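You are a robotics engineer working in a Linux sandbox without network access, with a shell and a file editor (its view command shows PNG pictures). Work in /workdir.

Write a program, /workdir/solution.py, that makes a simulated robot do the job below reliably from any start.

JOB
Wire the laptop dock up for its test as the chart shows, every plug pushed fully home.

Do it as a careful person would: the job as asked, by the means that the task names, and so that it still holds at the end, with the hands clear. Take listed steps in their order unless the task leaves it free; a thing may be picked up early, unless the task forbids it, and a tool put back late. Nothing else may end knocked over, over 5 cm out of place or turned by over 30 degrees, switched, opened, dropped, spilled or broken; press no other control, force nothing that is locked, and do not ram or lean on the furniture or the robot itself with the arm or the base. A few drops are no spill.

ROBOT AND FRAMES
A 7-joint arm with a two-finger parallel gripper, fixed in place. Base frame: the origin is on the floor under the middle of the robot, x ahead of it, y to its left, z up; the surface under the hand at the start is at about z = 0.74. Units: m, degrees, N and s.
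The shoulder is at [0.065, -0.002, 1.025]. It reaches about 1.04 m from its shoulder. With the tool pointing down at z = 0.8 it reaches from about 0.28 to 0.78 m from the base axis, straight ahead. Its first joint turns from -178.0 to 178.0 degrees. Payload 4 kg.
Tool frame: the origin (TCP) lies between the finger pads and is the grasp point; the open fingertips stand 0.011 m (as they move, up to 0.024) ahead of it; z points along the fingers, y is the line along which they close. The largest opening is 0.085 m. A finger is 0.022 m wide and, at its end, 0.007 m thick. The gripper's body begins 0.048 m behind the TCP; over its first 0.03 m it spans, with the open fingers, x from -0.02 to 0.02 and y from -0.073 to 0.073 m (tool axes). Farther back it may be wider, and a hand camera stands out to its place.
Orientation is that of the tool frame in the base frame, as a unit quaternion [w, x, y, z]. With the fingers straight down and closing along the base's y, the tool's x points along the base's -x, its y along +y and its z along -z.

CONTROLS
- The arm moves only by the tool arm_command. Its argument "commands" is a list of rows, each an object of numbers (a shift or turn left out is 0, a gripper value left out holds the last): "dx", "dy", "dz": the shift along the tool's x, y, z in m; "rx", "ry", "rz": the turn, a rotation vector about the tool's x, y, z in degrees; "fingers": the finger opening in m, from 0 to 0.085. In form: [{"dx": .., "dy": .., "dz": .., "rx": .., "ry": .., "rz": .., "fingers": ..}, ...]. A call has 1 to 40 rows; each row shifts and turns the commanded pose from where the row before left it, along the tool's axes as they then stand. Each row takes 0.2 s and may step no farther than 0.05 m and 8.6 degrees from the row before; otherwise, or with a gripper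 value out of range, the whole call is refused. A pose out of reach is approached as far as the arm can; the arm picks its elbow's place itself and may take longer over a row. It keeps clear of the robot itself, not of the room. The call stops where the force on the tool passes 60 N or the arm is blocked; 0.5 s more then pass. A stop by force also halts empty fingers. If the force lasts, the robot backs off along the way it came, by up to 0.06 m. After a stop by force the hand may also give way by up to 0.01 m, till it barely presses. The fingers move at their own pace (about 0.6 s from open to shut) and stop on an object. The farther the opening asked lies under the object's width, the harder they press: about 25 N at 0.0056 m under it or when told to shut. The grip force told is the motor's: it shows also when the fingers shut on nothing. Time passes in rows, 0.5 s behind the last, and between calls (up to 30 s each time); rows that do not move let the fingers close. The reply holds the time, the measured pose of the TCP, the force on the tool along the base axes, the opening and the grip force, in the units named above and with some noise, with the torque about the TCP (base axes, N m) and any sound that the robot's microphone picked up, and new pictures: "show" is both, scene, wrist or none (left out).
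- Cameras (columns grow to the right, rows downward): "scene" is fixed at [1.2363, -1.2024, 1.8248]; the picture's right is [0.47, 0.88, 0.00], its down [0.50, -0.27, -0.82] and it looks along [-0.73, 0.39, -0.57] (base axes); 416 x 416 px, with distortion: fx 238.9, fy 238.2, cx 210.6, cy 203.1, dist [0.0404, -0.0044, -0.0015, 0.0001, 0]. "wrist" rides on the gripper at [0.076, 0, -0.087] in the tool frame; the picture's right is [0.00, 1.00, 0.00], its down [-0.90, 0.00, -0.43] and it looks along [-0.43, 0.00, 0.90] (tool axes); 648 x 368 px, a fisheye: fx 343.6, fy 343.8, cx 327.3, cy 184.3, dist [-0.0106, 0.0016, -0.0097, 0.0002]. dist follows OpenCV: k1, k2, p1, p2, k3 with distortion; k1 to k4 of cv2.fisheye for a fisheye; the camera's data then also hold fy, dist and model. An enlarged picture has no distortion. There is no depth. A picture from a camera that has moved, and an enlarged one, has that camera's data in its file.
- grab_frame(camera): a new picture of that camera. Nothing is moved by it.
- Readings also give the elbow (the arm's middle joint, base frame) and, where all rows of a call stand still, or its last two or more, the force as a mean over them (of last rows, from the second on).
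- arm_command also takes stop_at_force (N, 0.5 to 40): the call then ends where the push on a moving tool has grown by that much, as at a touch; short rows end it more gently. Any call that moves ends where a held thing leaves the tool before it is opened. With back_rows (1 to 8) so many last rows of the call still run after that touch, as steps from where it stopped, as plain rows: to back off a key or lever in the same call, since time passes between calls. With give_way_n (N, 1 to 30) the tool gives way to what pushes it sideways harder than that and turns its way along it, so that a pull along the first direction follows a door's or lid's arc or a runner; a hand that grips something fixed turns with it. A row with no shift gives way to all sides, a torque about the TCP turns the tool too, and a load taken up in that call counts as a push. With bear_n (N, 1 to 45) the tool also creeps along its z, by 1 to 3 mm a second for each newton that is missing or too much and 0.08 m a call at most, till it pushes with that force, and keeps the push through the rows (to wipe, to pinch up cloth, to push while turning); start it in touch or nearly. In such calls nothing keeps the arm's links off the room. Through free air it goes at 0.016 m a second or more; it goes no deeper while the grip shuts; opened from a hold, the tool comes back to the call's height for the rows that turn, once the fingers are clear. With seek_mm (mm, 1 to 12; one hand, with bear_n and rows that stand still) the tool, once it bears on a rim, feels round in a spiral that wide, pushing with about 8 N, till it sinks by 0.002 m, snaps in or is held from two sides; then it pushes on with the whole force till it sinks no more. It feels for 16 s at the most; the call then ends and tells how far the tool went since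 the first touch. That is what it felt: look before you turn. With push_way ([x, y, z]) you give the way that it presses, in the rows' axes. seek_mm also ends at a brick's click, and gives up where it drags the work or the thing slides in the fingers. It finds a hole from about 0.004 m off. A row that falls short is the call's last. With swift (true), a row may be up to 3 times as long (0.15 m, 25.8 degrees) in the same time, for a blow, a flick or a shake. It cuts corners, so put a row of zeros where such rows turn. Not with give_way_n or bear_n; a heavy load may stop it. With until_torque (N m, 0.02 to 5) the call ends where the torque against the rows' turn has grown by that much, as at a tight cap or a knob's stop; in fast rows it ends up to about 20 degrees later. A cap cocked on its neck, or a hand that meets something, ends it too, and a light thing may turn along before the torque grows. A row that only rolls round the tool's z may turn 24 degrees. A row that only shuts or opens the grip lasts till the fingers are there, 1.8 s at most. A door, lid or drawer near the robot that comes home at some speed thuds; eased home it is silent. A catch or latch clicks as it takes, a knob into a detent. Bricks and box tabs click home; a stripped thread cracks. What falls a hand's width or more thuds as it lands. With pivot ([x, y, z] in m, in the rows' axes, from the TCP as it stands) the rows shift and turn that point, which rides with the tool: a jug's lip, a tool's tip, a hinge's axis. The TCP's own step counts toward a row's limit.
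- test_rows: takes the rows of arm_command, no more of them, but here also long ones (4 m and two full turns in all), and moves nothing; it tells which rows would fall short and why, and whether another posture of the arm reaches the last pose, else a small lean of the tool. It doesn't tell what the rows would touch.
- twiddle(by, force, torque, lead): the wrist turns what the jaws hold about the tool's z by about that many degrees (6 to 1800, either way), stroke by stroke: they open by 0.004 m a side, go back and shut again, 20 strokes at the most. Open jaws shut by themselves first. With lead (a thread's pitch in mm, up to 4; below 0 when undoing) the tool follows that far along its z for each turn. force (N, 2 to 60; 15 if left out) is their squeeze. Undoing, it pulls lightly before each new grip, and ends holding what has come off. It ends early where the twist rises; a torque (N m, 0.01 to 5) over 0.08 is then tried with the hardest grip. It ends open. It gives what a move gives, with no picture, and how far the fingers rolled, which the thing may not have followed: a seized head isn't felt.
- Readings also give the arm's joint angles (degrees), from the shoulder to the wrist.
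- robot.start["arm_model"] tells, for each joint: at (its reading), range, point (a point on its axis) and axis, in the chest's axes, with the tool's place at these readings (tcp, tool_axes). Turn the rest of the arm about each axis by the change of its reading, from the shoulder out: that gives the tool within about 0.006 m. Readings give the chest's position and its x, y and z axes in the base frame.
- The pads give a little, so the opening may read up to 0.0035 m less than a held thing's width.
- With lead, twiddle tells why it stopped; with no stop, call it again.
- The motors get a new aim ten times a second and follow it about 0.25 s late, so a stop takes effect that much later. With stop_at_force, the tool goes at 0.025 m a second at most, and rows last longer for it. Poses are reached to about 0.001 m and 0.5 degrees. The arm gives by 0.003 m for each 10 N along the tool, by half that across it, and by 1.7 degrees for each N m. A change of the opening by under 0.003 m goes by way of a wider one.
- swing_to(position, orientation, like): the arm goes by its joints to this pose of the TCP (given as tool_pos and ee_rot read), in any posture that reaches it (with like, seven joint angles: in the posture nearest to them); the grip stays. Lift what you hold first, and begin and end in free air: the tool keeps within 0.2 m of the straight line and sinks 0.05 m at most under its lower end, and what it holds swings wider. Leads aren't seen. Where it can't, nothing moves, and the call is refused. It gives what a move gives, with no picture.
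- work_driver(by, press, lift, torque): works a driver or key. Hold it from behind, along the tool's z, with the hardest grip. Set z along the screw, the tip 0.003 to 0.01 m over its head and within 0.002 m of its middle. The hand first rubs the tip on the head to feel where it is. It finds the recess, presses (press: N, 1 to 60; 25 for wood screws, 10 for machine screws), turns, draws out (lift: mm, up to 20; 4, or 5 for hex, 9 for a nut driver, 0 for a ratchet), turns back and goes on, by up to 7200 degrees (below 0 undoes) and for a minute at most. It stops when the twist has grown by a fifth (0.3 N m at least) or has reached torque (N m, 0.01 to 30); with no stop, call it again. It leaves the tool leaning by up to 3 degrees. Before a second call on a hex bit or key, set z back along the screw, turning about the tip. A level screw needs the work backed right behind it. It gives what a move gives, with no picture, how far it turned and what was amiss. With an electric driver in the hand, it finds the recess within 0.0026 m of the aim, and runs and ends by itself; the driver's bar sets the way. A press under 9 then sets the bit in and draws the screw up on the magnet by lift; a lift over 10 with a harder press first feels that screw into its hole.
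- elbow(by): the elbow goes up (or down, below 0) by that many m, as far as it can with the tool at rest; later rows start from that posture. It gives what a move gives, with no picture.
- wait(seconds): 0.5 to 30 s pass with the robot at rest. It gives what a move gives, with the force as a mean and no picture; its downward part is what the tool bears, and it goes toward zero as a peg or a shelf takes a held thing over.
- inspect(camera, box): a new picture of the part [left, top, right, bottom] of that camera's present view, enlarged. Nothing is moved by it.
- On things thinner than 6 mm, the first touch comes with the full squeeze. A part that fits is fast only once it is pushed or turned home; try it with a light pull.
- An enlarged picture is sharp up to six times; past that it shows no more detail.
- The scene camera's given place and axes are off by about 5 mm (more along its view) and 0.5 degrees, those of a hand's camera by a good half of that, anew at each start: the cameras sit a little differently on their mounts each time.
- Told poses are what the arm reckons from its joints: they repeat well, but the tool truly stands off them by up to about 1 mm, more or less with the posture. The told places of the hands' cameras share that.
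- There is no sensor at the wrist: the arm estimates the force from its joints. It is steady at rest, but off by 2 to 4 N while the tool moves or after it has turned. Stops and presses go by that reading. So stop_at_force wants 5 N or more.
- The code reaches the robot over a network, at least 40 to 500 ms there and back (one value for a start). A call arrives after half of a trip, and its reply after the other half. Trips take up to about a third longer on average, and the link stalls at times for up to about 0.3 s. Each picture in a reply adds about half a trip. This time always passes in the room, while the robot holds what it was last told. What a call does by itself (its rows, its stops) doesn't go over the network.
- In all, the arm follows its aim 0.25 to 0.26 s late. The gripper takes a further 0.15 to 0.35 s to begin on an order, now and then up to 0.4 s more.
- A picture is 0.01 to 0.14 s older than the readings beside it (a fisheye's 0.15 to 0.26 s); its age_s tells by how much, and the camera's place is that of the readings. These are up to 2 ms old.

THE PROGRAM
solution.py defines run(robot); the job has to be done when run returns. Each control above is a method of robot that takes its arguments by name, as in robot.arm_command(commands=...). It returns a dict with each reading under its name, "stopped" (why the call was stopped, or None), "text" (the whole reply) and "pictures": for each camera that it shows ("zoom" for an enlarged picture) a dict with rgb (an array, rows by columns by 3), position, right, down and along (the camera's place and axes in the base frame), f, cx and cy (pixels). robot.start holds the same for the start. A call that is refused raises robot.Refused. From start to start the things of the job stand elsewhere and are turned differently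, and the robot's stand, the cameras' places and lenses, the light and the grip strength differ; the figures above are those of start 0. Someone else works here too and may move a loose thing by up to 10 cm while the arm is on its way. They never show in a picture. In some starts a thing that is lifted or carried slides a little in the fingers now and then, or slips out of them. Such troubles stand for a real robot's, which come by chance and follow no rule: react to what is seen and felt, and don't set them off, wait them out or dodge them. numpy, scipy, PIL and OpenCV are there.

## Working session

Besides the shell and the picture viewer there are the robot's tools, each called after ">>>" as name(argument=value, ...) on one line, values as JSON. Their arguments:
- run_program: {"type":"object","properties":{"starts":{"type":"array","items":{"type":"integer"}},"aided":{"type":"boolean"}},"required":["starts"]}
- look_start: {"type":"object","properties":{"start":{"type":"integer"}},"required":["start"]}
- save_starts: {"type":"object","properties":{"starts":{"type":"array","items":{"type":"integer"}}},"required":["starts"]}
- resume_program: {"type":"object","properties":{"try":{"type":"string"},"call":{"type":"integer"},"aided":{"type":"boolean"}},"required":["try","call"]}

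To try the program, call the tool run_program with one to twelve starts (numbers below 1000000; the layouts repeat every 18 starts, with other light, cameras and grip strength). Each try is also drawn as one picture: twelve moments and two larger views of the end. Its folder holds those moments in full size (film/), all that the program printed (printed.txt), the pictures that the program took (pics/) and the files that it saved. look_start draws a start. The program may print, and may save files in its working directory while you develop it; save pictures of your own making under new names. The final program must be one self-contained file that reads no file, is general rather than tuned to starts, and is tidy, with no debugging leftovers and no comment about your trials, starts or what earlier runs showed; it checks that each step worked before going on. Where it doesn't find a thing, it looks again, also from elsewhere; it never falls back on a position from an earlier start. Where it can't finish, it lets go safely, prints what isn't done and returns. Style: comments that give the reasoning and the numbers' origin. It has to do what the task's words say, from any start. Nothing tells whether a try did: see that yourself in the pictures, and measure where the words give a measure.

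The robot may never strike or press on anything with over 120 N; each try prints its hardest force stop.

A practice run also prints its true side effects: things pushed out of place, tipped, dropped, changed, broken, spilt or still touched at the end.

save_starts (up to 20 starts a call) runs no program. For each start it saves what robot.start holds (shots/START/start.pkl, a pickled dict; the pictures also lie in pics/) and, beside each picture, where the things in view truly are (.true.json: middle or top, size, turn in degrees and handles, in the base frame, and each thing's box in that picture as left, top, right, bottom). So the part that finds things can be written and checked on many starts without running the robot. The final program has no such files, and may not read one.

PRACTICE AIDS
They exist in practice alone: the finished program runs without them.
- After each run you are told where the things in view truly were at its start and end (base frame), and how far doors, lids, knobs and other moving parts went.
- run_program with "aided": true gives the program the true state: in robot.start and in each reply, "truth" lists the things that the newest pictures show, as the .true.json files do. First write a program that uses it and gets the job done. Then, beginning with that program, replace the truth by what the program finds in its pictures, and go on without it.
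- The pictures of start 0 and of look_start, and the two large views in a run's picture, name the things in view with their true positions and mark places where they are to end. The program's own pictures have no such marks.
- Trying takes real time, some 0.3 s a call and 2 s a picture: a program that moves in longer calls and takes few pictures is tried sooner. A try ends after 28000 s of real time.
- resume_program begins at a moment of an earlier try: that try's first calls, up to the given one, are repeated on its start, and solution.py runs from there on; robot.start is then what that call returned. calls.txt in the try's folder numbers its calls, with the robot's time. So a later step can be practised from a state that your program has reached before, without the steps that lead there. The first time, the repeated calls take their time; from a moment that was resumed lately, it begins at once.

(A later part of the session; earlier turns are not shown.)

```bash
cd /workdir && cat src/4_*.py src/5_*.py
```

```text
# ---------------------------------------------------------------- the arm

class Kinematics:
    """The arm's own joint model, used to choose postures.

    With the camera on the robot's side of the hand, the last joint would stand at its
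    limit if the elbow were straight up. So the elbow leans to the left or to the right,
    and the side is chosen for each piece of work.
    """

    def __init__(self, start):
        model = start["arm_model"]
        self.chest = Pose(start["chest position"], np.array(start["chest axes"]).T)
        self.zero, self.range = np.array(model["at"]), np.array(model["range"])
        self.points, self.axes = np.array(model["point"]), unit(np.array(model["axis"]))
        self.tool = Pose(model["tcp"], np.array(model["tool_axes"]).T)
        self.shoulder = self.chest.out(self.points[1])

    def forward(self, joints):
        """The tool's pose, and a point and the axis of each joint."""
        frame, points, axes = self.chest, [], []
        turns = turn(self.axes * (joints - self.zero)[:, None])
        for R, point, axis in zip(turns, self.points, self.axes):
            points.append(frame.out(point))
            axes.append(frame.R @ axis)
            frame = frame * Pose(point - R @ point, R)
        return frame * self.tool, np.array(points), np.array(axes)

    def follow(self, joints, pose):
        """The joints that reach a pose by the least motion, or None."""
        joints = np.array(joints, float)
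        for _ in range(40):
            tool, points, axes = self.forward(joints)
            error = np.r_[pose.p - tool.p, np.radians(rotvec(pose.R @ tool.R.T))]
            if np.linalg.norm(error) < 5e-4:
                return joints
            J = np.vstack([np.cross(axes, tool.p - points).T, axes.T])
            step = np.degrees(J.T @ np.linalg.solve(J @ J.T + 1e-5 * np.eye(6), error))
            joints += step * min(1.0, 12.0 / np.abs(step).max())
        return None

    def room(self, joints, poses):
        """The degrees that stay to the nearest joint limit on the way through poses.

        Two distances count too, 4 mm as one degree: the elbow's rise over the shoulder,
        which keeps the links above everything on the benches, and the gap to the mast.
        """
        least = 90.0
        for pose in poses:
            joints = self.follow(joints, pose)
            if joints is None:
                return -90.0
            points = self.forward(joints)[1]
            links = np.linspace(points[1:-1], points[2:], 6)
            gap = min(box_distance(links, box).min() for box in MAST) - 0.07  # half the elbow's width
            least = min(least, min(gap, points[3, 2] - self.shoulder[2]) / 0.004,
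                        (joints - self.range[:, 0]).min(), (self.range[:, 1] - joints).min())
        return least

    def postures(self, poses):
        """(room, joints) of the postures at the first pose from which all can be reached."""
        bearing = heading_of(poses[0].p - self.shoulder)
        roll = 180 + heading_of(-poses[0].R[:, 0]) - bearing
        found = []
        for out in (-1.4, -1.2, -1.0, -0.7, -0.4, 0.0, 0.4, 0.7, 1.0, 1.2, 1.4):
            # A rough posture with the elbow that far out to the left; follow() makes it exact.
            seed = [bearing + 45 * out, 20 + 28 * out ** 2, 80 * out, 90, -55 * out, 80,
                    wrap(roll + 45 * out)]
            joints = self.follow(seed, poses[0])
            if joints is not None:
                found.append((self.room(wrap(joints), poses), wrap(joints)))
        return [posture for posture in found if posture[0] > 2]


class Arm:
    """Moves in the base frame, and pictures, on top of the robot's controls."""

    def __init__(self, robot):
        self.robot, self.reply = robot, robot.start
        self.kinematics = Kinematics(robot.start)
        self.aim = self.pose  # the commanded pose, from which the next row counts
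        self.lens = robot.start["pictures"]["wrist"]
        self.mount = self.pose.inverse() * camera_pose(self.lens)
        self.mount_error = Pose(np.zeros(3), np.eye(3))
        self.white = np.ones(3)
        self.heard = ""  # all sounds so far

    @property
    def pose(self):
        return tool_pose(self.reply)

    @property
    def joints(self):
        return np.array(self.reply["joint angles"])

    @property
    def opening(self):
        return self.reply["gripper_width"]

    def call(self, control, **arguments):
        try:
            reply = getattr(self.robot, control)(**arguments)
        except self.robot.Refused as refusal:
            raise Trouble(f"{control} was refused ({refusal})") from None
        self.heard += f" {reply.get('heard', '')}"
        return reply

    def way(self, poses, step):
        """The poses at the ends of the rows that lead from the aim through poses."""
        way = [self.aim]
        for pose in poses:
            start = way[-1]
            far, angle = start.gap(pose)
            count = int(np.ceil(max(far / step, angle / min(8.0, 500 * step), 1)))
            way += [start.toward(pose, (k + 1) / count) for k in range(count)]
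        return way[1:]

    def rows(self, way):
        steps = [a.inverse() * b for a, b in zip([self.aim] + way, way)]
        return [dict(zip(("dx", "dy", "dz", "rx", "ry", "rz"), np.r_[d.p, rotvec(d.R)].tolist()))
                for d in steps]

    def press(self, *poses, step=0.03, fingers=None, rest=0, **options):
        """Move in straight lines; contact is expected. Tells whether the way was finished."""
        way = self.way(poses, step) + [poses[-1]] * rest
        for first in range(0, len(way), 40):
            part = way[first:first + 40]
            rows = self.rows(part)
            if fingers is not None:
                rows[0]["fingers"] = float(np.clip(fingers, 0.0, OPEN))
            self.reply = self.call("arm_command", commands=rows, **options)
            if self.reply["stopped"] or "out of reach" in self.reply["text"]:
                self.aim = self.pose  # either takes the commanded pose back to the tool
                return False
            self.aim = part[-1]
        return True

    def move(self, *poses, **options):
        """Move through free air, and check that the tool has arrived."""
        finished = self.press(*poses, **options)
        far, angle = self.pose.gap(poses[-1])
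        if not finished or far > 0.008 or angle > 4:
            raise Trouble(f"the arm fell short ({self.reply['stopped'] or f'by {far:.3f} m'})")
        # In free air the tool scatters round the commanded pose by under 1 mm, so easing the
        # aim toward it removes any drift between the robot's aim and the one kept here.
        self.aim = self.aim.toward(self.pose, 0.25 if far < 0.0015 else 0.7)

    def withdraw(self, *poses):
        """Move up into free air, with a lower elbow if the mast's head is in its way."""
        for pose in poses:
            if self.aim.gap(pose)[0] > 0.005 and not self.press(pose):
                self.reply = self.call("elbow", by=-0.06)
                self.move(pose)

    def fingers(self, opening):
        self.press(self.aim, fingers=opening, rest=2)
        return self.opening

    def can_follow(self, poses, room=7):
        return self.kinematics.room(self.joints, self.way(poses, 0.1)) > room

    def _swing_to(self, pose, joints):
        x, y, z, w = Rotation.from_matrix(pose.R).as_quat().tolist()
        try:
            self.reply = self.call("swing_to", position=pose.p.tolist(), orientation=[w, x, y, z],
                                   like=joints.tolist())
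        except Trouble:
            return False
        arrived = self.pose.gap(pose)[0] < 0.004 and not self.reply["stopped"]
        self.aim = pose.toward(self.pose, 0.5) if arrived else self.pose
        return arrived

    def _swing_in_hops(self, pose, joints):
        """Change sides in hops, with the hand upright between them so that it stays in place."""
        start, start_joints = self.pose, self.joints
        for share in (0.25, 0.5, 0.75):
            between = start_joints + share * (joints - start_joints)
            heading = heading_of(-self.kinematics.forward(between)[0].R[:, 0])
            hop = Pose(start.toward(pose, share).p, tool_axes(heading, 0))
            between = self.kinematics.follow(between, hop)
            if between is not None:
                self._swing_to(hop, between)
        return self._swing_to(pose, joints)

    def swing(self, *poses):
        """Go to the first pose, high in free air, in a posture that suits the others too."""
        def merit(posture):  # more than 20 degrees of room is no reason for a long swing
            return min(posture[0], 20) + posture[0] / 10 - np.abs(posture[1] - self.joints).max() / 30
        for _, joints in sorted(self.kinematics.postures(poses), key=merit, reverse=True)[:4]:
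            near = np.abs(joints - self.joints).max() < 120
            if (near and self._swing_to(poses[0], joints)) or self._swing_in_hops(poses[0], joints):
                return
        raise Trouble("the arm finds no posture for the place")

    def looking_at(self, point, heading, lean, distance, back=0.0):
        """The tool pose that shows a point so many degrees back from the camera's axis."""
        R = tool_axes(heading, lean)
        sight = turn([0, back, 0]) @ self.mount.R[:, 2]
        return Pose(point - R @ (self.mount.p + distance * sight), R)

    def _view(self, picture):
        return View(picture, self.mount_error, self.white, self.opening, self.mount)

    def look(self):
        return self._view(self.call("grab_frame", camera="wrist")["pictures"]["wrist"])

    def zoom(self, point, radius):
        """An enlarged picture of what lies within the radius of a point."""
        wide = self._view(self.lens)
        wide.pose = self.pose * self.mount * self.mount_error
        size = np.array(wide.rgb.shape[1::-1])
        half = int(np.clip(radius / wide.pixel_size(point), size[0] / 12, size[1] / 2 - 1))
        middle = np.clip(np.round(wide.pixels(point)), half, size - half)
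        box = [int(v) for v in (*(middle - half), *(middle + half))]
        return self._view(self.call("inspect", camera="wrist", box=box)["pictures"]["zoom"])


# ---------------------------------------------------------------- devices and chart

def mouth(row, socket):
    """The pose of a plug that is home in this socket."""
    return row * Pose([socket.x, 0.0, SOCKET_HEIGHT], np.eye(3))


def boxes_of_colour(view, colour):
    """Where boxes of a device's size and of this colour stand, if they are on the bench."""
    places = []
    for blob in blobs(view.mask(colour), 100):
        middle = blob.mean(0)
        if view.rays(middle)[2] < -0.3:
            place = view.on_plane(middle, (BENCH_Z + 0.06) * UP)
            if 0.003 < len(blob) * view.pixel_size(place) ** 2 < 0.025:
                places.append(place)
    return places


def row_guesses(teal, orange):
    """Rough row frames from the teal switch and the orange supply, 0.46 m to its right."""
    for left, right in product(teal, orange):
        heading = heading_of(right - left) + 90
        facing_robot = level(heading) @ unit((left + right) * [1, 1, 0]) > 0.5
        if abs(np.linalg.norm(right - left) - 0.46) < 0.06 and facing_robot:
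            middle = left + 0.37 * (right - left) - 0.02 * level(heading)
            yield upright([middle[0], middle[1], BENCH_Z], heading)


def match_row(view, guess):
    """The row frame near a guess at which all sockets fall on dark spots, or None."""
    value = np.uint8(np.minimum(view.rgb.max(2), 255))
    depth = np.log(cv2.medianBlur(value, 21) + 10.0) - np.log(value + 10.0)
    dark = cv2.GaussianBlur(np.clip(depth, -0.5, 0.5), (0, 0), 1.8)
    # The monitor's socket is black on black, so it is left out.
    spots = np.array([[socket.x, 0.0, SOCKET_HEIGHT] for socket in SOCKETS[1:]])
    shifts = grid([[-0.045, -0.045, -0.012], [0.045, 0.045, 0.012]], 0.002)
    best_score, best = 0.0, None
    for skew in np.arange(-9, 9.1, 0.5):
        row = upright(guess.p, heading_of(guess.R[:, 1]) + skew)
        values = view.sample(dark, row.out(shifts[:, None] + spots))
        scores = values.mean(1) + np.sort(values, 1)[:, :3].mean(1)
        if scores.max() > best_score:
            best_score, best = scores.max(), Pose(row.out(shifts[scores.argmax()]), row.R)
    dbg("match_row", best_score, best and best.p)
    return best if best_score > 0.35 else None


def find_socket(view, pose, kind, reach):
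    """The pixel of the middle of a socket within reach of where it is expected, or None.

    The face is flattened and searched for the step from the dark hole to its pale rim.
    All four sides must show that step.
    """
    step, band = 0.0001, 0.0006
    half = np.array(kind.hole) / 2

    def table(extent):
        return np.meshgrid(*[step * np.arange(-n, n + 1) for n in np.int32(extent / step)])

    x, z = table(half + band)
    beside, above = np.abs(x) - half[0], np.abs(z) - half[1]
    outside = np.hypot(x, z) - half[0] if kind is POWER else np.maximum(beside, above)
    sides = [(beside > above) & (x > 0), (beside > above) & (x < 0),
             (above >= beside) & (z > 0), (above >= beside) & (z < 0)]
    ring = np.sin(np.pi * outside / band) * (np.abs(outside) < band)

    x, z = table(half + band + reach)
    points = pose.out(np.stack([x, 0 * x, z], -1))
    face = view.sample(view.log_light, points)
    steps = []
    for side in sides:
        rim, hole = np.maximum(ring * side, 0), np.maximum(-ring * side, 0)
        steps.append(cv2.filter2D(face, -1, np.float32(rim / rim.sum() - hole / hole.sum())))
    weakest = np.min(steps, 0)
    score = np.sqrt(np.clip(steps, 0, 1.5)).mean(0) * (np.abs(x) < reach) * (np.abs(z) < reach)
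    i, j = np.unravel_index((score * (weakest > 0.04)).argmax(), score.shape)
    if weakest[i, j] < 0.08 or not score[i, j] or view.sample(view.unhidden, points[i, j:j + 1]) < 1:
        return None
    fine = [peak_offset(*score[i, j - 1:j + 2]), 0.0, peak_offset(*score[i - 1:i + 2, j])]
    return view.pixels(points[i, j] + step * pose.R @ fine)


def calibrate(guess, sightings):
    """The row's frame and the camera's mounting error that best explain seen sockets.

    A sighting is a view with the pixel of each socket found in it. Also gives the
    typical misfit that is left.
    """
    origin, heading = np.r_[guess.p[:2], BENCH_Z], heading_of(guess.R[:, 1])

    def unpack(v):
        errors = [Pose(e[:3] / 1000, turn(e[3:])) for e in v[4:].reshape(-1, 6)]
        return upright(origin + v[:3] / 1000, heading + v[3]), *errors

    def misfits(v):
        row, mount_error, *arm_errors = unpack(v)
        out = []
        for (view, found), arm_error in zip(sightings, arm_errors):
            view.pose = view.told * mount_error * arm_error
            places = row.out([[socket.x, 0.0, SOCKET_HEIGHT] for socket in found])
            out.append((view.pixels(places) - list(found.values())) * view.pixel_size(places[0]))
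        return np.vstack(out).ravel()

    # A socket is found to 0.15 mm. The task puts the mount's error at 3 mm and 0.3 degrees,
    # and the arm's own, which differs from view to view, at up to 1 mm.
    spread = np.r_[[20, 20, 1.5, 3], [3, 3, 4, 0.3, 0.3, 0.3], ([0.7] * 3 + [0.1] * 3) * len(sightings)]
    fit = least_squares(lambda v: np.r_[misfits(v) / 0.00015, v / spread], 0 * spread,
                        loss="soft_l1", f_scale=2.0, x_scale=spread)
    dbg("calib", sum(len(found) for _, found in sightings), fit.x[:10], np.abs(misfits(fit.x)).max(), np.median(np.abs(misfits(fit.x))))
    return *unpack(fit.x)[:2], np.median(np.abs(misfits(fit.x)))


def read_chart(view, row):
    """The eight sockets that the chart wires up, or None if it cannot be read.

    The chart draws the devices as they stand, and each lead in its own colour. Only
    the switch and the supply offer a choice: the line ends in the left or the right
    half of the device's panel.
    """
    panels = {}
    for colour in ("teal", "orange"):
        high = [blob for blob in blobs(view.mask(colour), 400) if row.into(
            view.on_plane(blob.mean(0), row.out([0, 0.18, 0]), row.R[:, 1]))[2] > 0.13]
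        if not high:
            return None
        panels[colour] = max(high, key=len)
    rightward = unit(panels["orange"].mean(0) - panels["teal"].mean(0))
    unused = []
    for colour, kind, device in (("teal", NETWORK, "switch"), ("orange", POWER, "supply")):
        outline = np.zeros(view.rgb.shape[:2], np.uint8)
        cv2.fillConvexPoly(outline, cv2.convexHull(np.int32(panels[colour])), 1)
        lines = blobs(view.mask(kind.colour) * outline, 20)
        if not lines or (outline > view.unhidden).any():
            return None
        span = panels[colour] @ rightward
        share = (max(lines, key=len).mean(0) @ rightward - span.min()) / np.ptp(span)
        dbg("chart", colour, share, [len(l) for l in lines])
        if not 0.1 < abs(share - 0.5) < 0.4:
            return None
        left, right = [socket for socket in SOCKETS if socket.name.startswith(device)]
        unused.append(left if share > 0.5 else right)
    return [socket for socket in SOCKETS if socket not in unused]
```

```bash
cd /workdir && cat src/6_*.py src/7_*.py
```

```text
# ---------------------------------------------------------------- plugs in pictures

# A plug's pose, and the shares of its body's and its label's outline that pictures bear out.
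Fit = namedtuple("Fit", "pose body label")


def body_box(kind):
    return np.array([[-kind.width / 2, -kind.body, -kind.height / 2],
                     [kind.width / 2, 0.0, kind.height / 2]])


def body_middle(kind, pose):
    return pose.out([0.0, -kind.body / 2, 0.0])


def nudged(kind, pose, shift, angles):
    """A plug's pose, shifted along its own axes and turned about the middle of its body."""
    middle, R = np.array([0.0, -kind.body / 2, 0.0]), turn(angles)
    return pose * Pose(shift + middle - R @ middle, R)


def without_seated(view, kind, seated):
    """The mask of a plug's colour, less the fingers and the plugs that sit in sockets."""
    mask = view.mask(kind.colour) * view.unhidden
    box = body_box(kind) + [[-0.003, -BOOT_LENGTH, -0.003], [0.003, 0.0, 0.003]]
    for pose in seated:
        cv2.fillConvexPoly(mask, cv2.convexHull(np.int32(view.pixels(pose.out(grid(box, 1))))), 0)
    return mask


CELL, PATTERN_CELLS = 0.0012, 30  # the plan's grain, and half the size of a plug's pattern in it


def plug_patterns(kind, width, heading):
    """Weights for a plug's colour and for white, which add up to 1.3 on a plug seen from above.

    The boot, the lead and the label tell back from front. The metal tip mirrors
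    whatever is near, so it counts neither way.
    """
    x, y = np.meshgrid(*[np.arange(-PATTERN_CELLS, PATTERN_CELLS + 1) * CELL] * 2)
    c, s = np.cos(np.radians(heading)), np.sin(np.radians(heading))
    along, aside = x * c + y * s - kind.body / 2, np.abs(x * s - y * c)
    outside = np.maximum(aside - width / 2, np.abs(along + kind.body / 2) - kind.body / 2)
    off_label = np.maximum(aside - width / 4, np.abs(along - np.mean(LABEL_SPAN)) - 0.005)
    behind = (along < -kind.body - 0.002) & (along > -kind.body - 0.018)
    ring = (outside > 0.003) & (outside < 0.007) & (aside > 0.007) & (along < 0)
    ring |= behind & (np.abs(aside - 0.009) < 0.002) & (outside > 0.003)
    ring |= (np.abs(along - kind.tip - 0.004) < 0.002) & (aside < width / 2)
    body, tail, ring, label = (part / part.sum() for part in (
        (outside < -0.0005) & (off_label > 0.0007), behind & (aside < LEAD_RADIUS), ring, off_label < 0))
    return np.float32([0.72 * body + 0.28 * tail - 0.9 * ring, 0.3 * (label - body)])


def find_plugs(view, kind, row, seated):
    """(score, rough pose) of what may be plugs of a kind on the bench, best first."""
    x, y = np.meshgrid(*[np.arange(a, b, CELL) for a, b in zip(MAT[0] - 0.03, MAT[1] + [0.03, 0.0])])
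    points = row.out(np.stack([x, y, 0 * x + kind.height / 2], -1))
    plans = np.array([view.sample(without_seated(view, kind, seated), points),
                      view.sample(view.mask("white"), points + kind.height / 2 * UP)])
    thick = (cv2.blur(plans[0], (9, 9)) > 0.4) & (box_distance(np.stack([x, y], -1), MAT) == 0)
    thick &= unit(view.pose.p - points)[..., 2] > 0.7  # seen from low down, shapes mislead
    padded = np.pad(plans, [(0, 0)] + [(PATTERN_CELLS,) * 2] * 2)
    patches = sliding_window_view(padded, (2, 2 * PATTERN_CELLS + 1, 2 * PATTERN_CELLS + 1))[0][thick]
    shapes = list(product({kind.width, kind.height}, range(0, 360, 6)))  # flat, or on its side
    scores = np.tensordot(patches, [plug_patterns(kind, *shape) for shape in shapes], [(1, 2, 3)] * 2)
    places, best, found = points[thick], scores.max(1), []
    while best.max(initial=0) > 0.5 and len(found) < 5:
        k = best.argmax()
        heading = heading_of(row.R[:, 0]) + shapes[scores[k].argmax()][1]
        found.append((best[k], upright(places[k] + level(heading) * kind.body / 2, heading)))
        aside, along, _ = found[-1][1].into(places).T
        best[(np.abs(aside) < kind.width / 2 + 0.003) & (np.abs(along + 0.02) < 0.04)] = 0
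    return found


def distinct(found, kind):
    """These (merit, pose) pairs, best first, with one left for each place."""
    kept = []
    for merit, pose in sorted(found, key=lambda pair: -pair[0]):
        if all(np.linalg.norm(body_middle(kind, pose) - body_middle(kind, p)) > 0.013 for _, p in kept):
            kept.append((merit, pose))
    return kept


def outline(kind, eye):
    """Points on the edges that a plug shows to an eye, all in the plug's frame.

    Gives the points, the directions across the line of sight that lead out of the
    plug's colour, and which of the points are the label's.
    """
    points, normals, on_label = [], [], []

    def edge(a, b, outward, radii, is_label=False):
        share = np.linspace(0.1, 0.9, max(4, int(np.linalg.norm(b - a) / 0.0009)))[:, None]
        line = a + share * (b - a)
        across = unit(np.cross(b - a, line - eye))
        across *= np.sign(across @ outward)[:, None]
        points.append(line + across * (radii[0] + share * (radii[1] - radii[0])))
        normals.append(across)
        on_label.extend([is_label] * len(line))

    # The rounded body is a smaller box with a ball rolled round it. Its outline follows
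    # those edges at which a face toward the eye meets a face away from it.
    core = body_box(kind) + [[ROUNDING], [-ROUNDING]]
    for (i, j, k), m, n in product(((0, 1, 2), (1, 2, 0), (2, 0, 1)), (0, 1), (0, 1)):
        ends, outward = core.copy(), np.zeros(3)
        ends[:, j], ends[:, k] = core[m, j], core[n, k]
        outward[j], outward[k] = 2 * m - 1, 2 * n - 1
        facing = (eye - ends[0]) * outward > ROUNDING
        if facing[j] != facing[k]:
            edge(*ends, outward, (ROUNDING, ROUNDING))
    rear, back = np.array([0.0, -kind.body, 0.0]), np.array([0.0, -1.0, 0.0])
    body_count = len(on_label)
    for side in (1, -1):
        edge(rear, rear + BOOT_LENGTH * back, side * np.cross(back, rear - eye), BOOT_RADII)
    boot_count = len(on_label)
    top = kind.height / 2 + LABEL_RISE
    if unit(eye - [0.0, np.mean(LABEL_SPAN), top])[2] > 0.25:
        corners = np.array([[x * kind.width / 4, LABEL_SPAN[end], top]
                            for x, end in ((-1, 0), (1, 0), (1, 1), (-1, 1))])
        for a, b in zip(corners, np.roll(corners, 1, 0)):
            edge(a, b, corners.mean(0) - (a + b) / 2, (0.0, 0.0), True)
    points, normals, on_label = np.vstack(points), np.vstack(normals), np.array(on_label)

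    # Where body and boot overlap in the picture there is no edge to be seen.
    probes = points + 0.0007 * normals
    sight = probes[:, None] + unit(probes - eye)[:, None] * np.arange(-0.04, 0.04, 0.001)[:, None]
    behind = -kind.body - sight[..., 1]
    girth = np.interp(behind, [0, BOOT_LENGTH], BOOT_RADII)
    on_boot = ((behind > 0) & (behind < 0.02) & (np.hypot(sight[..., 0], sight[..., 2]) < girth)).any(1)
    on_body = (box_distance(sight, core) < ROUNDING).any(1)
    shown = ~np.r_[on_boot[:body_count], on_body[body_count:boot_count], ~on_label[boot_count:]]
    return points[shown], normals[shown], on_label[shown]


def edge_offsets(view, colour, points, normals, reach):
    """How far along each normal the colour ends; NaN where no such edge is within reach."""
    step = view.pixel_size(points[0])
    count = int(reach / step) + 5
    offsets = step * np.arange(-count, count + 1)
    lines = points[:, None] + offsets[:, None] * normals[:, None]
    tint = view.sample(view.tint(colour), lines)
    fall = -ndimage.gaussian_filter1d(tint, 1.0, axis=1, order=1)
    if colour == "black":  # shadows are dark too, so the relative step alone must tell
        score = 45 * fall / (12 - tint)
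    else:
        mask = view.sample(view.mask(colour), lines)
        score = fall * np.roll(mask, 3, 1) * (1 - 0.8 * np.roll(mask, -3, 1))
    best = (score * (1 - 0.3 * (offsets / offsets[-1]) ** 2))[:, 3:-3].argmax(1) + 3
    rows = np.arange(len(points))
    strong = score[rows, best] > 1.5  # grey levels for each pixel: above the grain
    best += fall[rows[:, None], best[:, None] + np.arange(-2, 3)].argmax(1) - 2
    fine = peak_offset(fall[rows, best - 1], fall[rows, best], fall[rows, best + 1])
    in_picture = view.sample(np.ones(view.rgb.shape[:2]), lines).min(1) > 0.99
    return np.where(strong & in_picture, offsets[best] + step * fine, np.nan)


def fit_plug(view, kind, guess, spread, reach=0.004, held=False):
    """Fit a plug's shape to the edges in a picture, starting from a guess.

    spread tells how far the guess may be off: mm along and degrees about the plug's axes.
    The sides of a held plug are left out, since they fade into the pads' shadow.
    """
    middle = np.array([0.0, -kind.body / 2, 0.0])
    spread = np.r_[np.array(spread[:3]) / 1000, np.radians(spread[3:])]
    tolerance = 0.00025 + 0.7 * view.pixel_size(guess.p)
    pose = guess
    for span in (reach, reach, reach / 2, reach / 2, 0.001, 0.001, 0.0006, 0.0006):
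        edges = outline(kind, pose.into(view.pose.p))
        clamped = held & (np.abs(edges[0][:, 0]) > kind.width / 2 - 0.001)
        points, normals, on_label = (part[~clamped] for part in edges)
        offsets = np.where(on_label, *[
            edge_offsets(view, colour, pose.out(points), normals @ pose.R.T, span)
            for colour in ("black", kind.colour)])
        seen, offsets = ~np.isnan(offsets), np.nan_to_num(offsets)
        rows = np.hstack([normals, np.cross(points - middle, normals)])
        to_guess = pose.inverse() * guess
        to_guess = np.r_[to_guess.out(middle) - middle, np.radians(rotvec(to_guess.R))]
        change = np.zeros(6)
        for _ in range(5):  # edges that belong to something else lose their weight
            misfit = offsets - rows @ change
            weights = seen / (1 + (4 * misfit / span) ** 2) ** 2 / (tolerance + span / 4) ** 2
            change = np.linalg.solve(rows.T * weights @ rows + np.diag(spread ** -2),
                                     rows.T * weights @ offsets + to_guess / spread ** 2)
        pose = nudged(kind, pose, change[:3], np.degrees(change[3:]))
    good = seen & (np.abs(misfit) < tolerance)
    # A label that faces away tells nothing: it ranks between one found and one missed.
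    return Fit(pose, good[~on_label].mean(), good[on_label].mean() if on_label.any() else 0.45)


def best_fit(view, kind, guesses, spread, held=False):
    """The best of the fits from several guesses; a convincing one ends the search."""
    fits = []
    for guess in guesses:
        fits.append(fit_plug(view, kind, guess, spread, held=held))
        if min(fits[-1].body, fits[-1].label) > 0.8:
            break
    return max(fits, key=lambda fit: fit.body + fit.label)


def ways_to_lie(kind, poses):
    """Guesses for a loose plug: flat, rolled by its lead's twist, propped up, or tipped over."""
    tilts = ((0, 0), (0, 25), (0, -25), (-20, 0), (20, 0), (-40, 0), (0, 55), (0, -55),
             (0, 90), (0, -90), (0, 180))
    return [nudged(kind, pose, np.zeros(3), [*tilt, 0]) for tilt in tilts for pose in poses]


def rested(kind, pose, eye, floor):
    """A plug's pose, slid along the line of sight onto the bench unless it is well above it.

    One picture tells the distance only by the plug's size, to some 2 mm.
    """
    lowest = pose.out(grid(body_box(kind) + [[ROUNDING], [-ROUNDING]], 1))[:, 2].min() - ROUNDING
    sight = pose.p - eye
    return pose.shifted(sight * (floor - lowest) / sight[2]) if lowest < floor + 0.004 else pose


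# ---------------------------------------------------------------- the workplace

class Bench:
    """Where the devices are, and safe travel over them."""

    def __init__(self, arm):
        self.arm, self.row = arm, None

    @property
    def heading(self):
        return heading_of(self.row.R[:, 1])

    def clearance(self, pose, opening):
        """The hand's distance from the devices and the chart."""
        points = self.row.into(pose.out(hand_points(opening)))
        return min(box_distance(points, box).min() for box in FIXTURES)

    def off_the_mat(self, pose, opening):
        """The pose, lifted if need be so that the hand stays just over the bench."""
        lowest = self.row.into(pose.out(hand_points(opening)))[:, 2].min()
        return pose.shifted(max(0.0, 0.0015 - lowest) * UP)

    def raised(self, pose, height, setback):
        """The pose, at least so high over the bench and so far in front of the devices."""
        x, y, z = self.row.into(pose.p)
        return Pose(self.row.out([x, min(y, -setback), max(z, height)]), pose.R)

    def route(self, goal):
        """A way with the fingertips above the devices and in front of the monitor's screen."""
        return [self.raised(self.arm.aim, 0.135, 0.0), self.raised(self.arm.aim, 0.135, 0.05),
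                self.raised(goal, 0.135, 0.05), self.raised(goal, 0.135, 0.0)]

    def swing_place(self, pose):
        """A swing may stray by 0.2 m and sink by 0.05 m, so it is made high up and well back."""
        return self.raised(pose, 0.26, 0.12)

    def direct(self, *poses):
        """Whether the present posture leads to these poses, and up again from the last."""
        return self.arm.can_follow([*self.route(poses[0]), *poses, self.swing_place(poses[-1])])

    def go(self, *poses, fingers=None):
        """Take the empty hand to the first pose, in a posture that suits the others too."""
        arm, goal, way = self.arm, poses[0], self.route(poses[0])
        if not self.direct(*poses):
            arm.withdraw(way[0], self.swing_place(arm.aim))
            arm.swing(self.swing_place(goal), *way[3:], *poses, self.swing_place(poses[-1]))
            way = way[3:]
        arm.move(*way, goal, fingers=fingers, rest=1)

    def go_look(self, point, distance, skews, leans, back=0.0):
        """Aim the camera at a point from one of these directions, if possible without a swing."""
        poses = [self.arm.looking_at(point, self.heading + skew, lean, distance, back)
                 for lean, skew in product(leans, skews)]
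        poses = [pose for pose in poses if self.clearance(pose, OPEN) > 0.015]
        pose = next(chain(filter(self.direct, poses[:len(skews)]), filter(self.reachable, poses)), None)
        if pose is None:
            raise Trouble("the camera cannot be brought to where it should look from")
        self.go(pose, fingers=OPEN)

    def look_down(self, point, distance):
        self.go_look(point, distance, (0, 20, -20), (-8, 0, 8, 16), back=10)

    def reachable(self, *poses):
        way = [self.swing_place(poses[0]), *poses, self.swing_place(poses[-1])]
        return any(room > 5 for room, _ in self.arm.kinematics.postures(way))

    def find(self):
        """Look round from high up till the row of devices is found and measured."""
        arm = self.arm
        shoulder = arm.kinematics.shoulder
        first = heading_of(arm.pose.p - shoulder)
        # Farther left than 75 degrees the mast is in the way, but the wide lens sees there too.
        bearings = sorted(range(-135, 76, 30), key=lambda b: abs(b - first))
        teal, orange, tried = [], [], []
        while bearings:
            bearing = bearings.pop(0)
            high = shoulder * [1, 1, 0] + 0.38 * level(bearing) + (BENCH_Z + 0.37) * UP
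            try:
                arm.withdraw(at_least(arm.aim, BENCH_Z + 0.26))
                arm.swing(Pose(high, tool_axes(bearing, 15)))
                view = arm.look()
                teal += boxes_of_colour(view, "teal")
                orange += boxes_of_colour(view, "orange")
                # The chart's drawings of the two boxes seem to lie farther off than the boxes.
                for guess in sorted(row_guesses(teal, orange), key=lambda g: np.hypot(*g.p[:2])):
                    if np.hypot(*guess.p[:2]) < 0.85 and all(guess.gap(t)[0] > 0.01 for t in tried):
                        tried.append(guess)
                        if self.measure(guess):
                            return
                        break
            except Trouble as trouble:
                print(f"While looking for the devices: {trouble}.")
            if teal or orange:  # look next where the middle of the row would be
                seen = [(p, -20) for p in teal] + [(p, 25) for p in orange]
                place, aside = min(seen, key=lambda s: np.linalg.norm(s[0] - shoulder))
                bearings.sort(key=lambda b: abs(b - heading_of(place - shoulder) - aside))
        raise Trouble("the dock and its devices were not found")

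    def measure(self, guess):
        """Fix the row's frame, the camera's mount and its colour cast, from a rough frame."""
        arm, self.row = self.arm, guess
        self.go_look(guess.out([0, 0, SOCKET_HEIGHT]), 0.29, (0,), (32, 24, 16))
        view = arm.look()
        row = match_row(view, guess)
        if row is None:
            return False
        self.row = row
        mat = view.sample(view.rgb, row.out(grid([[-0.25, -0.12, 0], [0.25, -0.04, 0]], 0.005)))
        grey = np.median(mat, 0) * arm.white
        arm.white = grey / grey.mean()
        # Views from different sides and heights tell the mount's error from the row's place.
        sightings = []
        for x, skews, leans in ((0.0, (0,), (42, 34, 26, 18)), (0.0, (0,), (0, 8)),
                                (0.19, (35, 20, 0), (24, 32)), (0.0, (35, 20), (24, 16)),
                                (0.0, (-35, -20), (24, 16)), (-0.19, (-25, -10, 0), (24, 16))):
            target = self.row.out([x, 0, SOCKET_HEIGHT])
            self.go_look(target, 0.24, skews, leans, back=3)
            view = arm.zoom(target, 0.13)
            pixels = {socket: find_socket(view, mouth(self.row, socket), socket.kind, 0.010)
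                      for socket in SOCKETS if abs(socket.x - x) < 0.13}
            found = {socket: pixel for socket, pixel in pixels.items() if pixel is not None}
            if found:
                sightings.append((view, found))
                self.row, arm.mount_error, misfit = calibrate(self.row, sightings)
        dbg("ROW", self.row.p, self.heading, arm.mount_error.p, rotvec(arm.mount_error.R), arm.white)
        return sum(len(found) for _, found in sightings) >= 12 and misfit < 0.0004

    def wanted_sockets(self):
        """Read the chart, which stands behind the dock."""
        for x, distance, lean in ((0.0, 0.42, 50), (-0.04, 0.46, 44), (0.04, 0.46, 56)):
            middle = self.row.out([x, 0.18, 0.21])
            self.go_look(middle, distance, (0,), (lean, lean - 10, lean - 20), back=8)
            wanted = read_chart(self.arm.zoom(middle, 0.3), self.row)
            wanted = wanted or read_chart(self.arm.look(), self.row)
            if wanted:
                return wanted
        raise Trouble("the chart could not be read")
```

```bash
cd /workdir && cat src/8_*.py src/9_*.py
```

```text
# ---------------------------------------------------------------- choosing a grip

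Plug = namedtuple("Plug", "kind pose")
# The tool's pose, the fingers' opening and the plug's width between them, the plug's pose in
# the tool once the pads have squared it, and a cost that counts in mm of things in the way.
Grip = namedtuple("Grip", "tool opening width hold cost")


def quarter_turns(pose):
    """A plug's roll about its own axis, to the nearest 90 degrees; 0 is label up."""
    return 90 * round(np.degrees(np.arctan2(-pose.R[2, 0], pose.R[2, 2])) / 90)


def rolled(pose, angle):
    return pose * Pose(np.zeros(3), turn([0.0, angle, 0.0]))


def backed(tool, distance):
    """The tool drawn back along its fingers, the way that it comes and goes."""
    return tool.shifted(-distance * tool.R[:, 2])


def plug_points(plug, lead_length):
    """Points on a plug and on the straight start of its lead, and how firm each is."""
    body = grid(body_box(plug.kind), 0.006)
    behind = np.arange(0.0, BOOT_LENGTH + lead_length, 0.004)
    tail = np.outer(plug.kind.body + behind, [0.0, -1.0, 0.0])
    firmness = np.r_[np.ones(len(body)), np.interp(behind, [BOOT_LENGTH, 0.03, 0.08], [1, 0.3, 0.1])]
    return plug.pose.out(np.vstack([body, tail])), firmness


def crowding(tool, opening, obstacles):
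    """How many mm the worst of these points stands in the hand's way, with 2 mm to spare."""
    worst = 0.0
    boxes = np.array(finger_boxes(opening))[:, :, None]
    for points, firmness in obstacles:
        local = tool.into(points)
        depth = np.minimum(local - boxes[:, 0], boxes[:, 1] - local).min(2).max(0) + 0.002
        worst = max(worst, 1000 * (depth * firmness).max())
    return worst


def grips(plug, bench, obstacles, shallow=False):
    """Ways to take a plug by its sides, best first.

    A lean of 12 degrees keeps the hand off the devices and leaves much pad on the plug;
    a hand that leans back is only good for turning a plug round. The fingers end 5 mm
    behind the body's front, or farther back where that is crowded. They reach nearly
    to the plug's underside; a shallow grip leaves room under them for a stray lead.
    """
    kind, ahead, roll = plug.kind, plug.pose.R[:, 1], quarter_turns(plug.pose)
    width, height = (kind.height, kind.width) if roll % 180 else (kind.width, kind.height)
    side = unit(np.cross(ahead, UP))
    squared = Pose(plug.pose.p, np.column_stack([side, ahead, np.cross(side, ahead)]))
    breadth = np.ptp(plug.pose.out(grid(body_box(kind), 1)) @ side)
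    reach = height / 2 - (0.005 if shallow else 0.0015)
    leans = ((12, 0), (20, 0.5), (28, 1.5), (4, -0.5 if shallow else 2), (-10, 4))
    found = []
    for (lean, dislike), back in product(leans, (0.0, 0.005, 0.011)):
        R = tool_axes(90, lean)
        past_axis = (reach - 0.011 * abs(R[2, 0])) / -R[2, 2]  # the lower corner is 11 mm aside
        planned = Pose([0.0, -0.0165 - back, 0.0] + (past_axis - fingertip(width)) * R[:, 2], R)
        tool = bench.off_the_mat(squared * planned, width)
        crowded, opening = min((crowding(tool, breadth + 2 * gap, obstacles) + tight, breadth + 2 * gap)
                               for gap, tight in ((0.0045, 0.0), (0.0025, 0.5)))
        cost = dislike + 130 * back + crowded + 20 * (bench.clearance(tool, opening) < 0.002)
        found.append(Grip(tool, opening, width, tool.inverse() * rolled(squared, roll), cost))
    return sorted(found, key=lambda grip: grip.cost)


def leads_beside(view, plug):
    """At which places along a plug's y other leads cross the strips where the fingers come down.

    At a lead's edge the log brightness steps by over 1 in a mm, at a shadow's by 0.3 at most.
    """
    frame = upright(plug.pose.p, heading_of(plug.pose.R[:, 1]))
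    half, _, top = np.abs(frame.into(plug.pose.out(grid(body_box(plug.kind), 1)))).max(0)
    strip = grid([[half + 0.003, -0.08, top], [half + 0.011, 0.04, top]], 0.0005)
    strips = np.vstack([strip, strip * [-1, 1, 1]])
    steps = view.sample(view.sharpness * view.unhidden, frame.out(strips))
    return strips[steps * 0.001 / view.pixel_size(frame.p) > 0.65, 1]


def way_round_leads(plug, grip, leads, bench, obstacles):
    """The tool's poses for coming down and for lifting; with no lead near, both are the grip's.

    The fingers come down at the nearest free place along the plug, and push the lead off
    as they slide to the grip. A plug is drawn back from under a lead before it is lifted.
    """
    def slid(by):
        return grip.tool.shifted(by * level(heading_of(plug.pose.R[:, 1])))

    def roomy(by):
        return (bench.clearance(slid(by), grip.opening) > 0.002
                and crowding(slid(by), grip.opening, obstacles) < 2)

    pads = plug.pose.into(grip.tool.out([0.0, 0.0, fingertip(grip.width)]))[1]
    free = [by for by in 0.004 * np.arange(-12, 10) if (np.abs(leads - pads - by) > 0.015).all()]
    down = min((by for by in free if not by or roomy(by)), key=abs, default=0.0)
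    over = leads[(leads > pads + down) & (leads < plug.kind.tip - 2 * LEAD_RADIUS)]
    out = max(-0.05, over.min() - plug.kind.tip - 0.01) if len(over) else 0.0
    dbg("leads", np.unique(np.round(leads * 500)) * 2, down, out, roomy(out))
    return slid(down), slid(out if roomy(out) else 0.0)


# ---------------------------------------------------------------- the job

class Job:
    """The wiring itself, with what is known of the plugs."""

    ROUNDS = 32  # eight plugs, and room for mishaps

    def __init__(self, arm, bench, wanted):
        self.arm, self.bench, self.row = arm, bench, bench.row
        # Short leads come first, as the long ones would be dragged over them. The dock's
        # end comes first, as the other end then springs away from the crowded middle.
        self.wanted = sorted(wanted, key=lambda s: (KINDS.index(s.kind), abs(s.x)))
        self.seated = []  # sockets in which a plug was seen to be home
        self.loose = []  # plugs that were seen on the bench
        self.mistaken = []  # places at which a closer look showed no plug
        self.held = None  # the plug in the fingers, with its pose in the tool frame
        self.pushed = {}  # for each socket, how many pops had been heard when its plug went home
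        self.failures = Counter()

    @property
    def todo(self):
        return [socket for socket in self.wanted if socket not in self.seated]

    @property
    def seats(self):
        return [mouth(self.row, socket) for socket in self.seated]

    def obstacles(self, without=(), also_seated=()):
        seated = [Plug(s.kind, mouth(self.row, s)) for s in [*self.seated, *also_seated]]
        return ([plug_points(plug, 0.07) for plug in seated]
                + [plug_points(plug, 0.02) for plug in self.loose if plug not in without])

    # ---- finding and choosing

    def look_over(self):
        """Find the loose plugs, from more places if some are missing."""
        missing = Counter(socket.kind for socket in self.todo)
        here = self.row.into(self.arm.pose.p)[0]
        side = np.sign(min(self.todo, key=lambda socket: abs(socket.x - here)).x)
        seen = {kind: [] for kind in missing}
        for x, y in ((0.16, -0.11), (-0.16, -0.11), (-0.3, -0.08), (0.0, -0.08), (0.3, -0.08)):
            self.bench.look_down(self.row.out([side * x, y, 0.0]), 0.31)
            view = self.arm.look()
            for kind in missing:
                for score, guess in find_plugs(view, kind, self.row, self.seats):
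                    fit = fit_plug(view, kind, guess, (3, 3, 1, 4, 8, 8), 0.003)
                    doubts = sum(np.linalg.norm(fit.pose.p - place) < 0.015 for place in self.mistaken)
                    seen[kind].append((score + fit.body + fit.label - 0.2 * doubts, fit.pose))
            found = [(merit, Plug(kind, pose)) for kind in missing
                     for merit, pose in distinct(seen[kind], kind)[:missing[kind]]]
            dbg("loose", [(p.kind.colour, round(float(m), 2), self.row.into(p.pose.p)[:2].round(3).tolist(), round(wrap(heading_of(p.pose.R[:, 1]) - self.bench.heading))) for m, p in found])
            # A plug that lies flat reaches a merit of 2 to 3, leads and shadows 1.5 at most.
            self.loose = [plug for merit, plug in found if merit > 1.7]
            if len(self.loose) == len(self.todo):
                return
        self.loose = self.loose or [plug for _, plug in found]

    def choose(self):
        """The next plug and its socket: easy to pick, and not in the way of others once seated."""
        def cost(plug, gone, also_seated=()):
            return grips(plug, self.bench, self.obstacles([plug, gone], also_seated))[0].cost

        def place(plug):
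            return self.row.into(body_middle(*plug))[:2]

        options = []
        for rank, socket in enumerate(self.todo):
            mate = next(s for s in self.wanted if s.kind is socket.kind and s is not socket)
            middle, outward = (socket.x + mate.x) / 2, np.sign(socket.x - mate.x)
            plugs = [plug for plug in self.loose if plug.kind is socket.kind]
            if not plugs:
                continue
            plug = max(plugs, key=lambda p: outward * place(p)[0])  # so that the ends do not cross
            total = 0.3 * rank + 1.5 * self.failures[socket] + cost(plug, None)
            for other in self.loose:
                if other is not plug and other.pose.gap(mouth(self.row, socket))[0] < 0.15:
                    total += cost(other, plug, [socket]) - cost(other, plug)
                # The lead will hang between its sockets and reach the bench some 0.11 m out.
                x, y = place(other)
                if other.kind is not plug.kind and abs(x - middle) < abs(socket.x - middle) + 0.015:
                    total += np.interp(-y, [0.08, 0.11], [0, 3])
            if mate in self.todo:
                total += 3 * (socket.kind in (NETWORK, DATA) and abs(mate.x) < abs(socket.x))
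                total += 8 * (len(plugs) == 1 and outward * (place(plug)[0] - middle) < 0)
            options.append((total, plug, socket))
        dbg("options", [(s.name, round(float(c), 1)) for c, _, s in options])
        if not options:
            raise Trouble("no loose plug is to be seen")
        return min(options, key=lambda option: option[0])[1:]

    def examine(self, rough):
        """Measure a loose plug and the leads near it; from both sides too, if no label shows."""
        kind, middle, fits = rough.kind, body_middle(*rough), []
        view = from_behind = self.arm.zoom(middle, 0.05)
        for aside in (0.0, 0.12, -0.12):
            if aside:
                self.bench.look_down(middle + aside * rough.pose.R[:, 0], 0.25)
                view = self.arm.zoom(middle, 0.045)
            starts = [rough.pose] + [pose for _, pose in find_plugs(view, kind, self.row, self.seats)[:2]]
            fit = best_fit(view, kind, ways_to_lie(kind, starts), (4, 4, 4, 6, 10, 10))
            dbg("close", kind.colour, fit.pose.p, self.row.into(body_middle(kind, fit.pose)), rotvec(self.row.R.T @ fit.pose.R), fit.body, fit.label)
            fits.append(fit._replace(pose=rested(kind, fit.pose, view.pose.p, self.row.p[2])))
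            if min(fit.body, fit.label) > 0.5:
                break
        fit = max(fits, key=lambda f: f.body + f.label)
        if fit.body < 0.45 or any(fit.pose.gap(seat)[0] < 0.008 for seat in self.seats):
            self.mistaken.append(rough.pose.p)
            raise Trouble("the plug is not where it seemed to be")
        plug = Plug(kind, fit.pose)
        return plug, leads_beside(from_behind, plug)

    # ---- picking up and putting down

    def hover(self, plug, socket, obstacles):
        """Bring the open fingers over a plug, in a posture that also reaches its socket.

        A plug that lies turned far round can only be brought part of the way in one grip.
        """
        choices = grips(plug, self.bench, obstacles, shallow=self.failures[socket] % 3 == 2)
        for share, grip in product((1.0, 0.6, 0.3), choices):
            upright_hold = rolled(grip.hold, -quarter_turns(plug.pose))
            goal = grip.tool.toward(mouth(self.row, socket) * upright_hold.inverse(), share)
            poses = [backed(grip.tool, 0.07), grip.tool, grip.tool.toward(goal, 0.5), goal]
            if grip.cost < 20 and self.bench.reachable(*poses):
                far, angle = self.arm.aim.gap(poses[0])
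                if far < 0.03 and angle < 20 and self.arm.can_follow(poses, 2):
                    self.arm.move(poses[0], step=0.012, fingers=grip.opening)
                else:
                    self.bench.go(*poses, fingers=grip.opening)
                return grip
        raise Trouble("the hand cannot get at the plug")

    def take(self, kind, grip, *by_way_of):
        """Lower the hovering fingers round a plug and shut them."""
        arm = self.arm
        dbg("grip", grip.tool.p, grip.cost, grip.opening, grip.hold.p, np.degrees(np.arccos(-grip.tool.R[2, 2])))
        if not arm.press(*by_way_of, grip.tool, step=0.005, rest=1, stop_at_force=10):
            arm.fingers(grip.opening + 0.012)  # this sweeps aside what is in the way
            raise Trouble("a finger met something beside the plug")
        # The pads give a little; a lead, alone or beside the plug, makes 3 mm or more of a difference.
        if not -0.0025 < arm.fingers(0.0) - grip.width < 0.0015:
            arm.fingers(grip.opening + 0.012)
            raise Trouble("the fingers did not shut on the plug alone")
        self.held = Plug(kind, grip.hold)

    def pick(self, rough, socket):
        obstacles = self.obstacles([rough])
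        self.loose.remove(rough)
        self.hover(rough, socket, obstacles)
        plug, leads = self.examine(rough)
        grip = self.hover(plug, socket, obstacles)
        down, out = way_round_leads(plug, grip, leads, self.bench, obstacles)
        self.take(plug.kind, grip, backed(down, 0.07), down)
        # 55 mm up, the plug is clear of those that are seated.
        self.arm.move(backed(out, 0.001), backed(out, 0.055), step=0.01)

    def let_go(self):
        """Open just enough to miss the neighbouring plugs, and draw back."""
        self.arm.fingers(self.arm.opening + 0.009)
        self.held = None
        self.arm.move(backed(self.arm.aim, 0.05), step=0.012)

    def put_down(self, socket):
        """Lay the held plug on a free place before its socket, as straight as the arm can.

        A plug that was on its side is rolled back by 55 degrees, and tips the rest of the way.
        """
        arm, bench, (kind, hold) = self.arm, self.bench, self.held
        others = np.vstack([[self.row.p + UP]] + [points for points, _ in self.obstacles()])
        places = self.row.out([[socket.x + x, y, kind.height / 2]
                               for y in (-0.06, -0.09, -0.12) for x in (0.0, -0.03, 0.03)])
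        place = max(places, key=lambda p: min(0.035, np.hypot(*(others - p)[:, :2].T).min()))
        skew = wrap(heading_of((arm.aim * hold).R[:, 1]) - bench.heading)
        roll = np.clip(quarter_turns(arm.aim * hold), -55, 55)
        drawn_out = bench.raised(arm.aim, 0.0, 0.05)  # the tip may still be in a socket
        for unroll, left in product((roll, 0), (0.0, 0.2, 0.4, 0.7, 1.0)):
            frame = rolled(upright(place, bench.heading + left * skew), -unroll)
            R = frame.R @ tool_axes(90, lean_of(arm.aim))
            down = bench.off_the_mat(Pose(place - R @ hold.p, R), arm.opening)
            way = [drawn_out, bench.raised(drawn_out, 0.08, 0.05), bench.raised(down, 0.08, 0.05)]
            if bench.clearance(down, arm.opening) > 0.005 and arm.can_follow([*way, down], 2):
                arm.move(*way, step=0.01)
                break
        else:
            down = bench.off_the_mat(arm.aim.shifted(-UP), arm.opening)
        arm.press(down, step=0.005, stop_at_force=8)
        self.let_go()

    # ---- plugging in

    def entering(self, target, depth):
        """The tool's pose with the held plug's tip so deep in a socket (before it, below 0)."""
        kind, hold = self.held
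        roll = quarter_turns(self.arm.aim * hold)
        tool = rolled(target, roll) * hold.inverse()
        turned = roll and kind is not POWER  # the round power tip goes in any way up
        if turned or not -5 < lean_of(tool) < 45 or not self.bench.clearance(tool, self.arm.opening):
            raise Trouble("the plug sits badly in the fingers")
        return tool.shifted((depth - kind.tip) * target.R[:, 1])

    def sight(self, socket):
        """Measure the held plug and its socket in one picture, so that common errors cancel."""
        (kind, hold), target = self.held, mouth(self.row, socket)
        if self.arm.opening < 0.006:
            raise Trouble("the plug has slipped out of the fingers")
        view = self.arm.zoom((self.arm.pose * hold).out([0.0, -0.003, 0.0]), 0.032)
        guesses = [nudged(kind, view.tool * hold, [0.0, slid, 0.0], [tipped, 0.0, 0.0])
                   for tipped, slid in product((0, 15, -15), (0.0, -0.006, 0.006, -0.012))]
        fit = best_fit(view, kind, guesses, (2, 4, 4, 5, 1, 1), held=True)
        dbg("hold", kind.colour, ((view.tool * hold).inverse() * fit.pose).p * 1000, rotvec(((view.tool * hold).inverse() * fit.pose).R), fit.body, fit.label)
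        if fit.body + fit.label < 0.9:
            raise Trouble("the plug cannot be made out in the fingers")
        self.held = Plug(kind, view.tool.inverse() * fit.pose)
        pixel = find_socket(view, target, kind, 0.003)
        dbg("socket", None if pixel is None else target.into(view.on_plane(pixel, target.p, target.R[:, 1])) * 1000)
        if pixel is None:
            return target
        return Pose(view.on_plane(pixel, target.p, target.p - view.pose.p), target.R)

    def push_home(self, socket, target):
        """Push the held plug in, and let go if it went home. Tells whether it did.

        The arm yields by about 1 mm for each 2 N, so aiming deeper sets the force. The
        first push shows whether the tip is in the hole or on its rim. The second gives
        some 16 N; the third follows only if the latch, which takes 11 N, has not snapped.
        """
        arm, (kind, hold) = self.arm, self.held
        snaps = arm.heard.count("snap")
        for aim in (0.009, kind.tip + 0.008, kind.tip + 0.013):
            arm.press(self.entering(target, aim), step=0.0015, rest=2, stop_at_force=30)
            depth = target.into((arm.pose * hold).p)[1] + kind.tip
            snapped = arm.heard.count("snap") > snaps
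            dbg("push", aim, target.into((arm.pose * hold).p) * 1000 + [0, 1000 * kind.tip, 0], -np.array(arm.reply.get("mean force", arm.reply["contact_force"])) @ target.R, "snap" * snapped)
            if depth < 0.0025 or (snapped and aim > kind.tip):
                break
        arm.press(arm.pose, step=0.003)  # ease off, or the freed hand would jump ahead
        if not snapped and depth < kind.tip - 0.002:
            return False
        self.pushed[socket] = arm.heard.count("pop")
        self.let_go()
        return True

    def insert(self, socket):
        """Carry the held plug to its socket, line it up and push it home."""
        arm, target = self.arm, mouth(self.row, socket)
        above = backed(self.entering(target, -0.02), 0.02)
        if not arm.can_follow([above, self.entering(target, 0.02)], 0):
            raise Trouble("the plug needs a new grip to be turned farther")
        arm.move(above, step=0.012)
        # The picture tells left and right well, so after a miss it is the height that is varied.
        for rise in (0.0, 0.0, 0.002, -0.002):
            arm.move(self.entering(target, -0.02), step=0.008, rest=2)
            target = self.sight(socket).shifted(rise * UP)
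            arm.move(self.entering(target, -0.012), self.entering(target, -0.004), step=0.005)
            if self.push_home(socket, target):
                return
        raise Trouble("the plug does not find its way in")

    def is_home(self, socket):
        """Look whether a plug is fully home here; one that may stand out is pushed again.

        A gap is seen to about 1.5 mm. A plug that was felt to go home stays there unless it
        is pulled from its latch with a pop, so only a plain gap casts doubt on it.
        """
        kind, target = socket.kind, mouth(self.row, socket)
        guesses = [target.shifted(-out * target.R[:, 1]) for out in (0.0, 0.005, 0.01)]
        for _ in range(3):
            self.bench.look_down(body_middle(kind, target), 0.22)
            view = self.arm.zoom(body_middle(kind, target), 0.04)
            fit = best_fit(view, kind, guesses, (1, 5, 0.5, 2, 2, 2))
            gap = -target.into(fit.pose.p)[1]
            dbg("seat", socket.name, target.into(fit.pose.p) * 1000, fit.body, fit.label)
            if fit.body + 0.4 * fit.label < 0.6 or not -0.004 < gap < kind.tip:
                return False
            felt = self.pushed.get(socket) == self.arm.heard.count("pop")
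            if (felt and gap < 0.0028) or (fit.body + fit.label > 1.5 and gap < 0.0005):
                return True
            self.take(kind, self.hover(Plug(kind, fit.pose), socket, self.obstacles()))
            if not self.push_home(socket, target):
                break
        raise Trouble("the plug does not stay home")

    # ---- the whole

    def guarded(self, step, socket, *arguments):
        """Do a step. After trouble, say what it was and end with an empty hand."""
        try:
            return step(*arguments)
        except Trouble as trouble:
            print(f"{socket.name if socket else 'Looking for plugs'}: {trouble}.")
            dbg("TROUBLE", socket and socket.name, trouble)
            self.failures[socket] += 1
        try:
            if self.held and self.arm.opening > 0.006:
                self.put_down(socket)
            else:
                self.let_go()
        except Trouble as trouble:
            print(f"While letting go: {trouble}.")
            self.let_go()

    def next_plug(self):
        self.look_over()
        return self.choose()

    def plug_in(self, plug, socket):
        self.pick(plug, socket)
        self.insert(socket)

    def wire(self):
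        for _ in range(self.ROUNDS):
            plug, socket = self.guarded(self.next_plug, None) or (None, None)
            if socket:
                self.guarded(self.plug_in, socket, plug, socket)
            self.check([socket] if socket else self.todo)
            if not self.todo:  # later work may have tugged at earlier plugs
                self.check(sorted(self.wanted, key=lambda s: s.x))
            if not self.todo:
                return

    def check(self, sockets):
        for socket in sockets:
            self.seated = [s for s in self.seated if s is not socket]
            if self.guarded(self.is_home, socket, socket):
                self.seated.append(socket)


def run(robot):
    arm = Arm(robot)
    bench, job = Bench(arm), None
    try:
        bench.find()
        job = Job(arm, bench, bench.wanted_sockets())
        job.wire()
        bench.look_down(bench.row.out([0.0, -0.06, 0.0]), 0.36)  # the hand ends well clear
    except Trouble as trouble:
        print(f"Stopped: {trouble}.")
    if arm.opening < 0.03:  # let go of whatever is held, gently and where it is
        arm.fingers(arm.opening + 0.009)
    arm.press(at_least(arm.aim, BENCH_Z + 0.2), step=0.015)
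    if job and not job.todo:
        print("All eight plugs are home.")
    else:
        print("Not done:", ", ".join(socket.name for socket in job.todo) if job else "all plugs")
```

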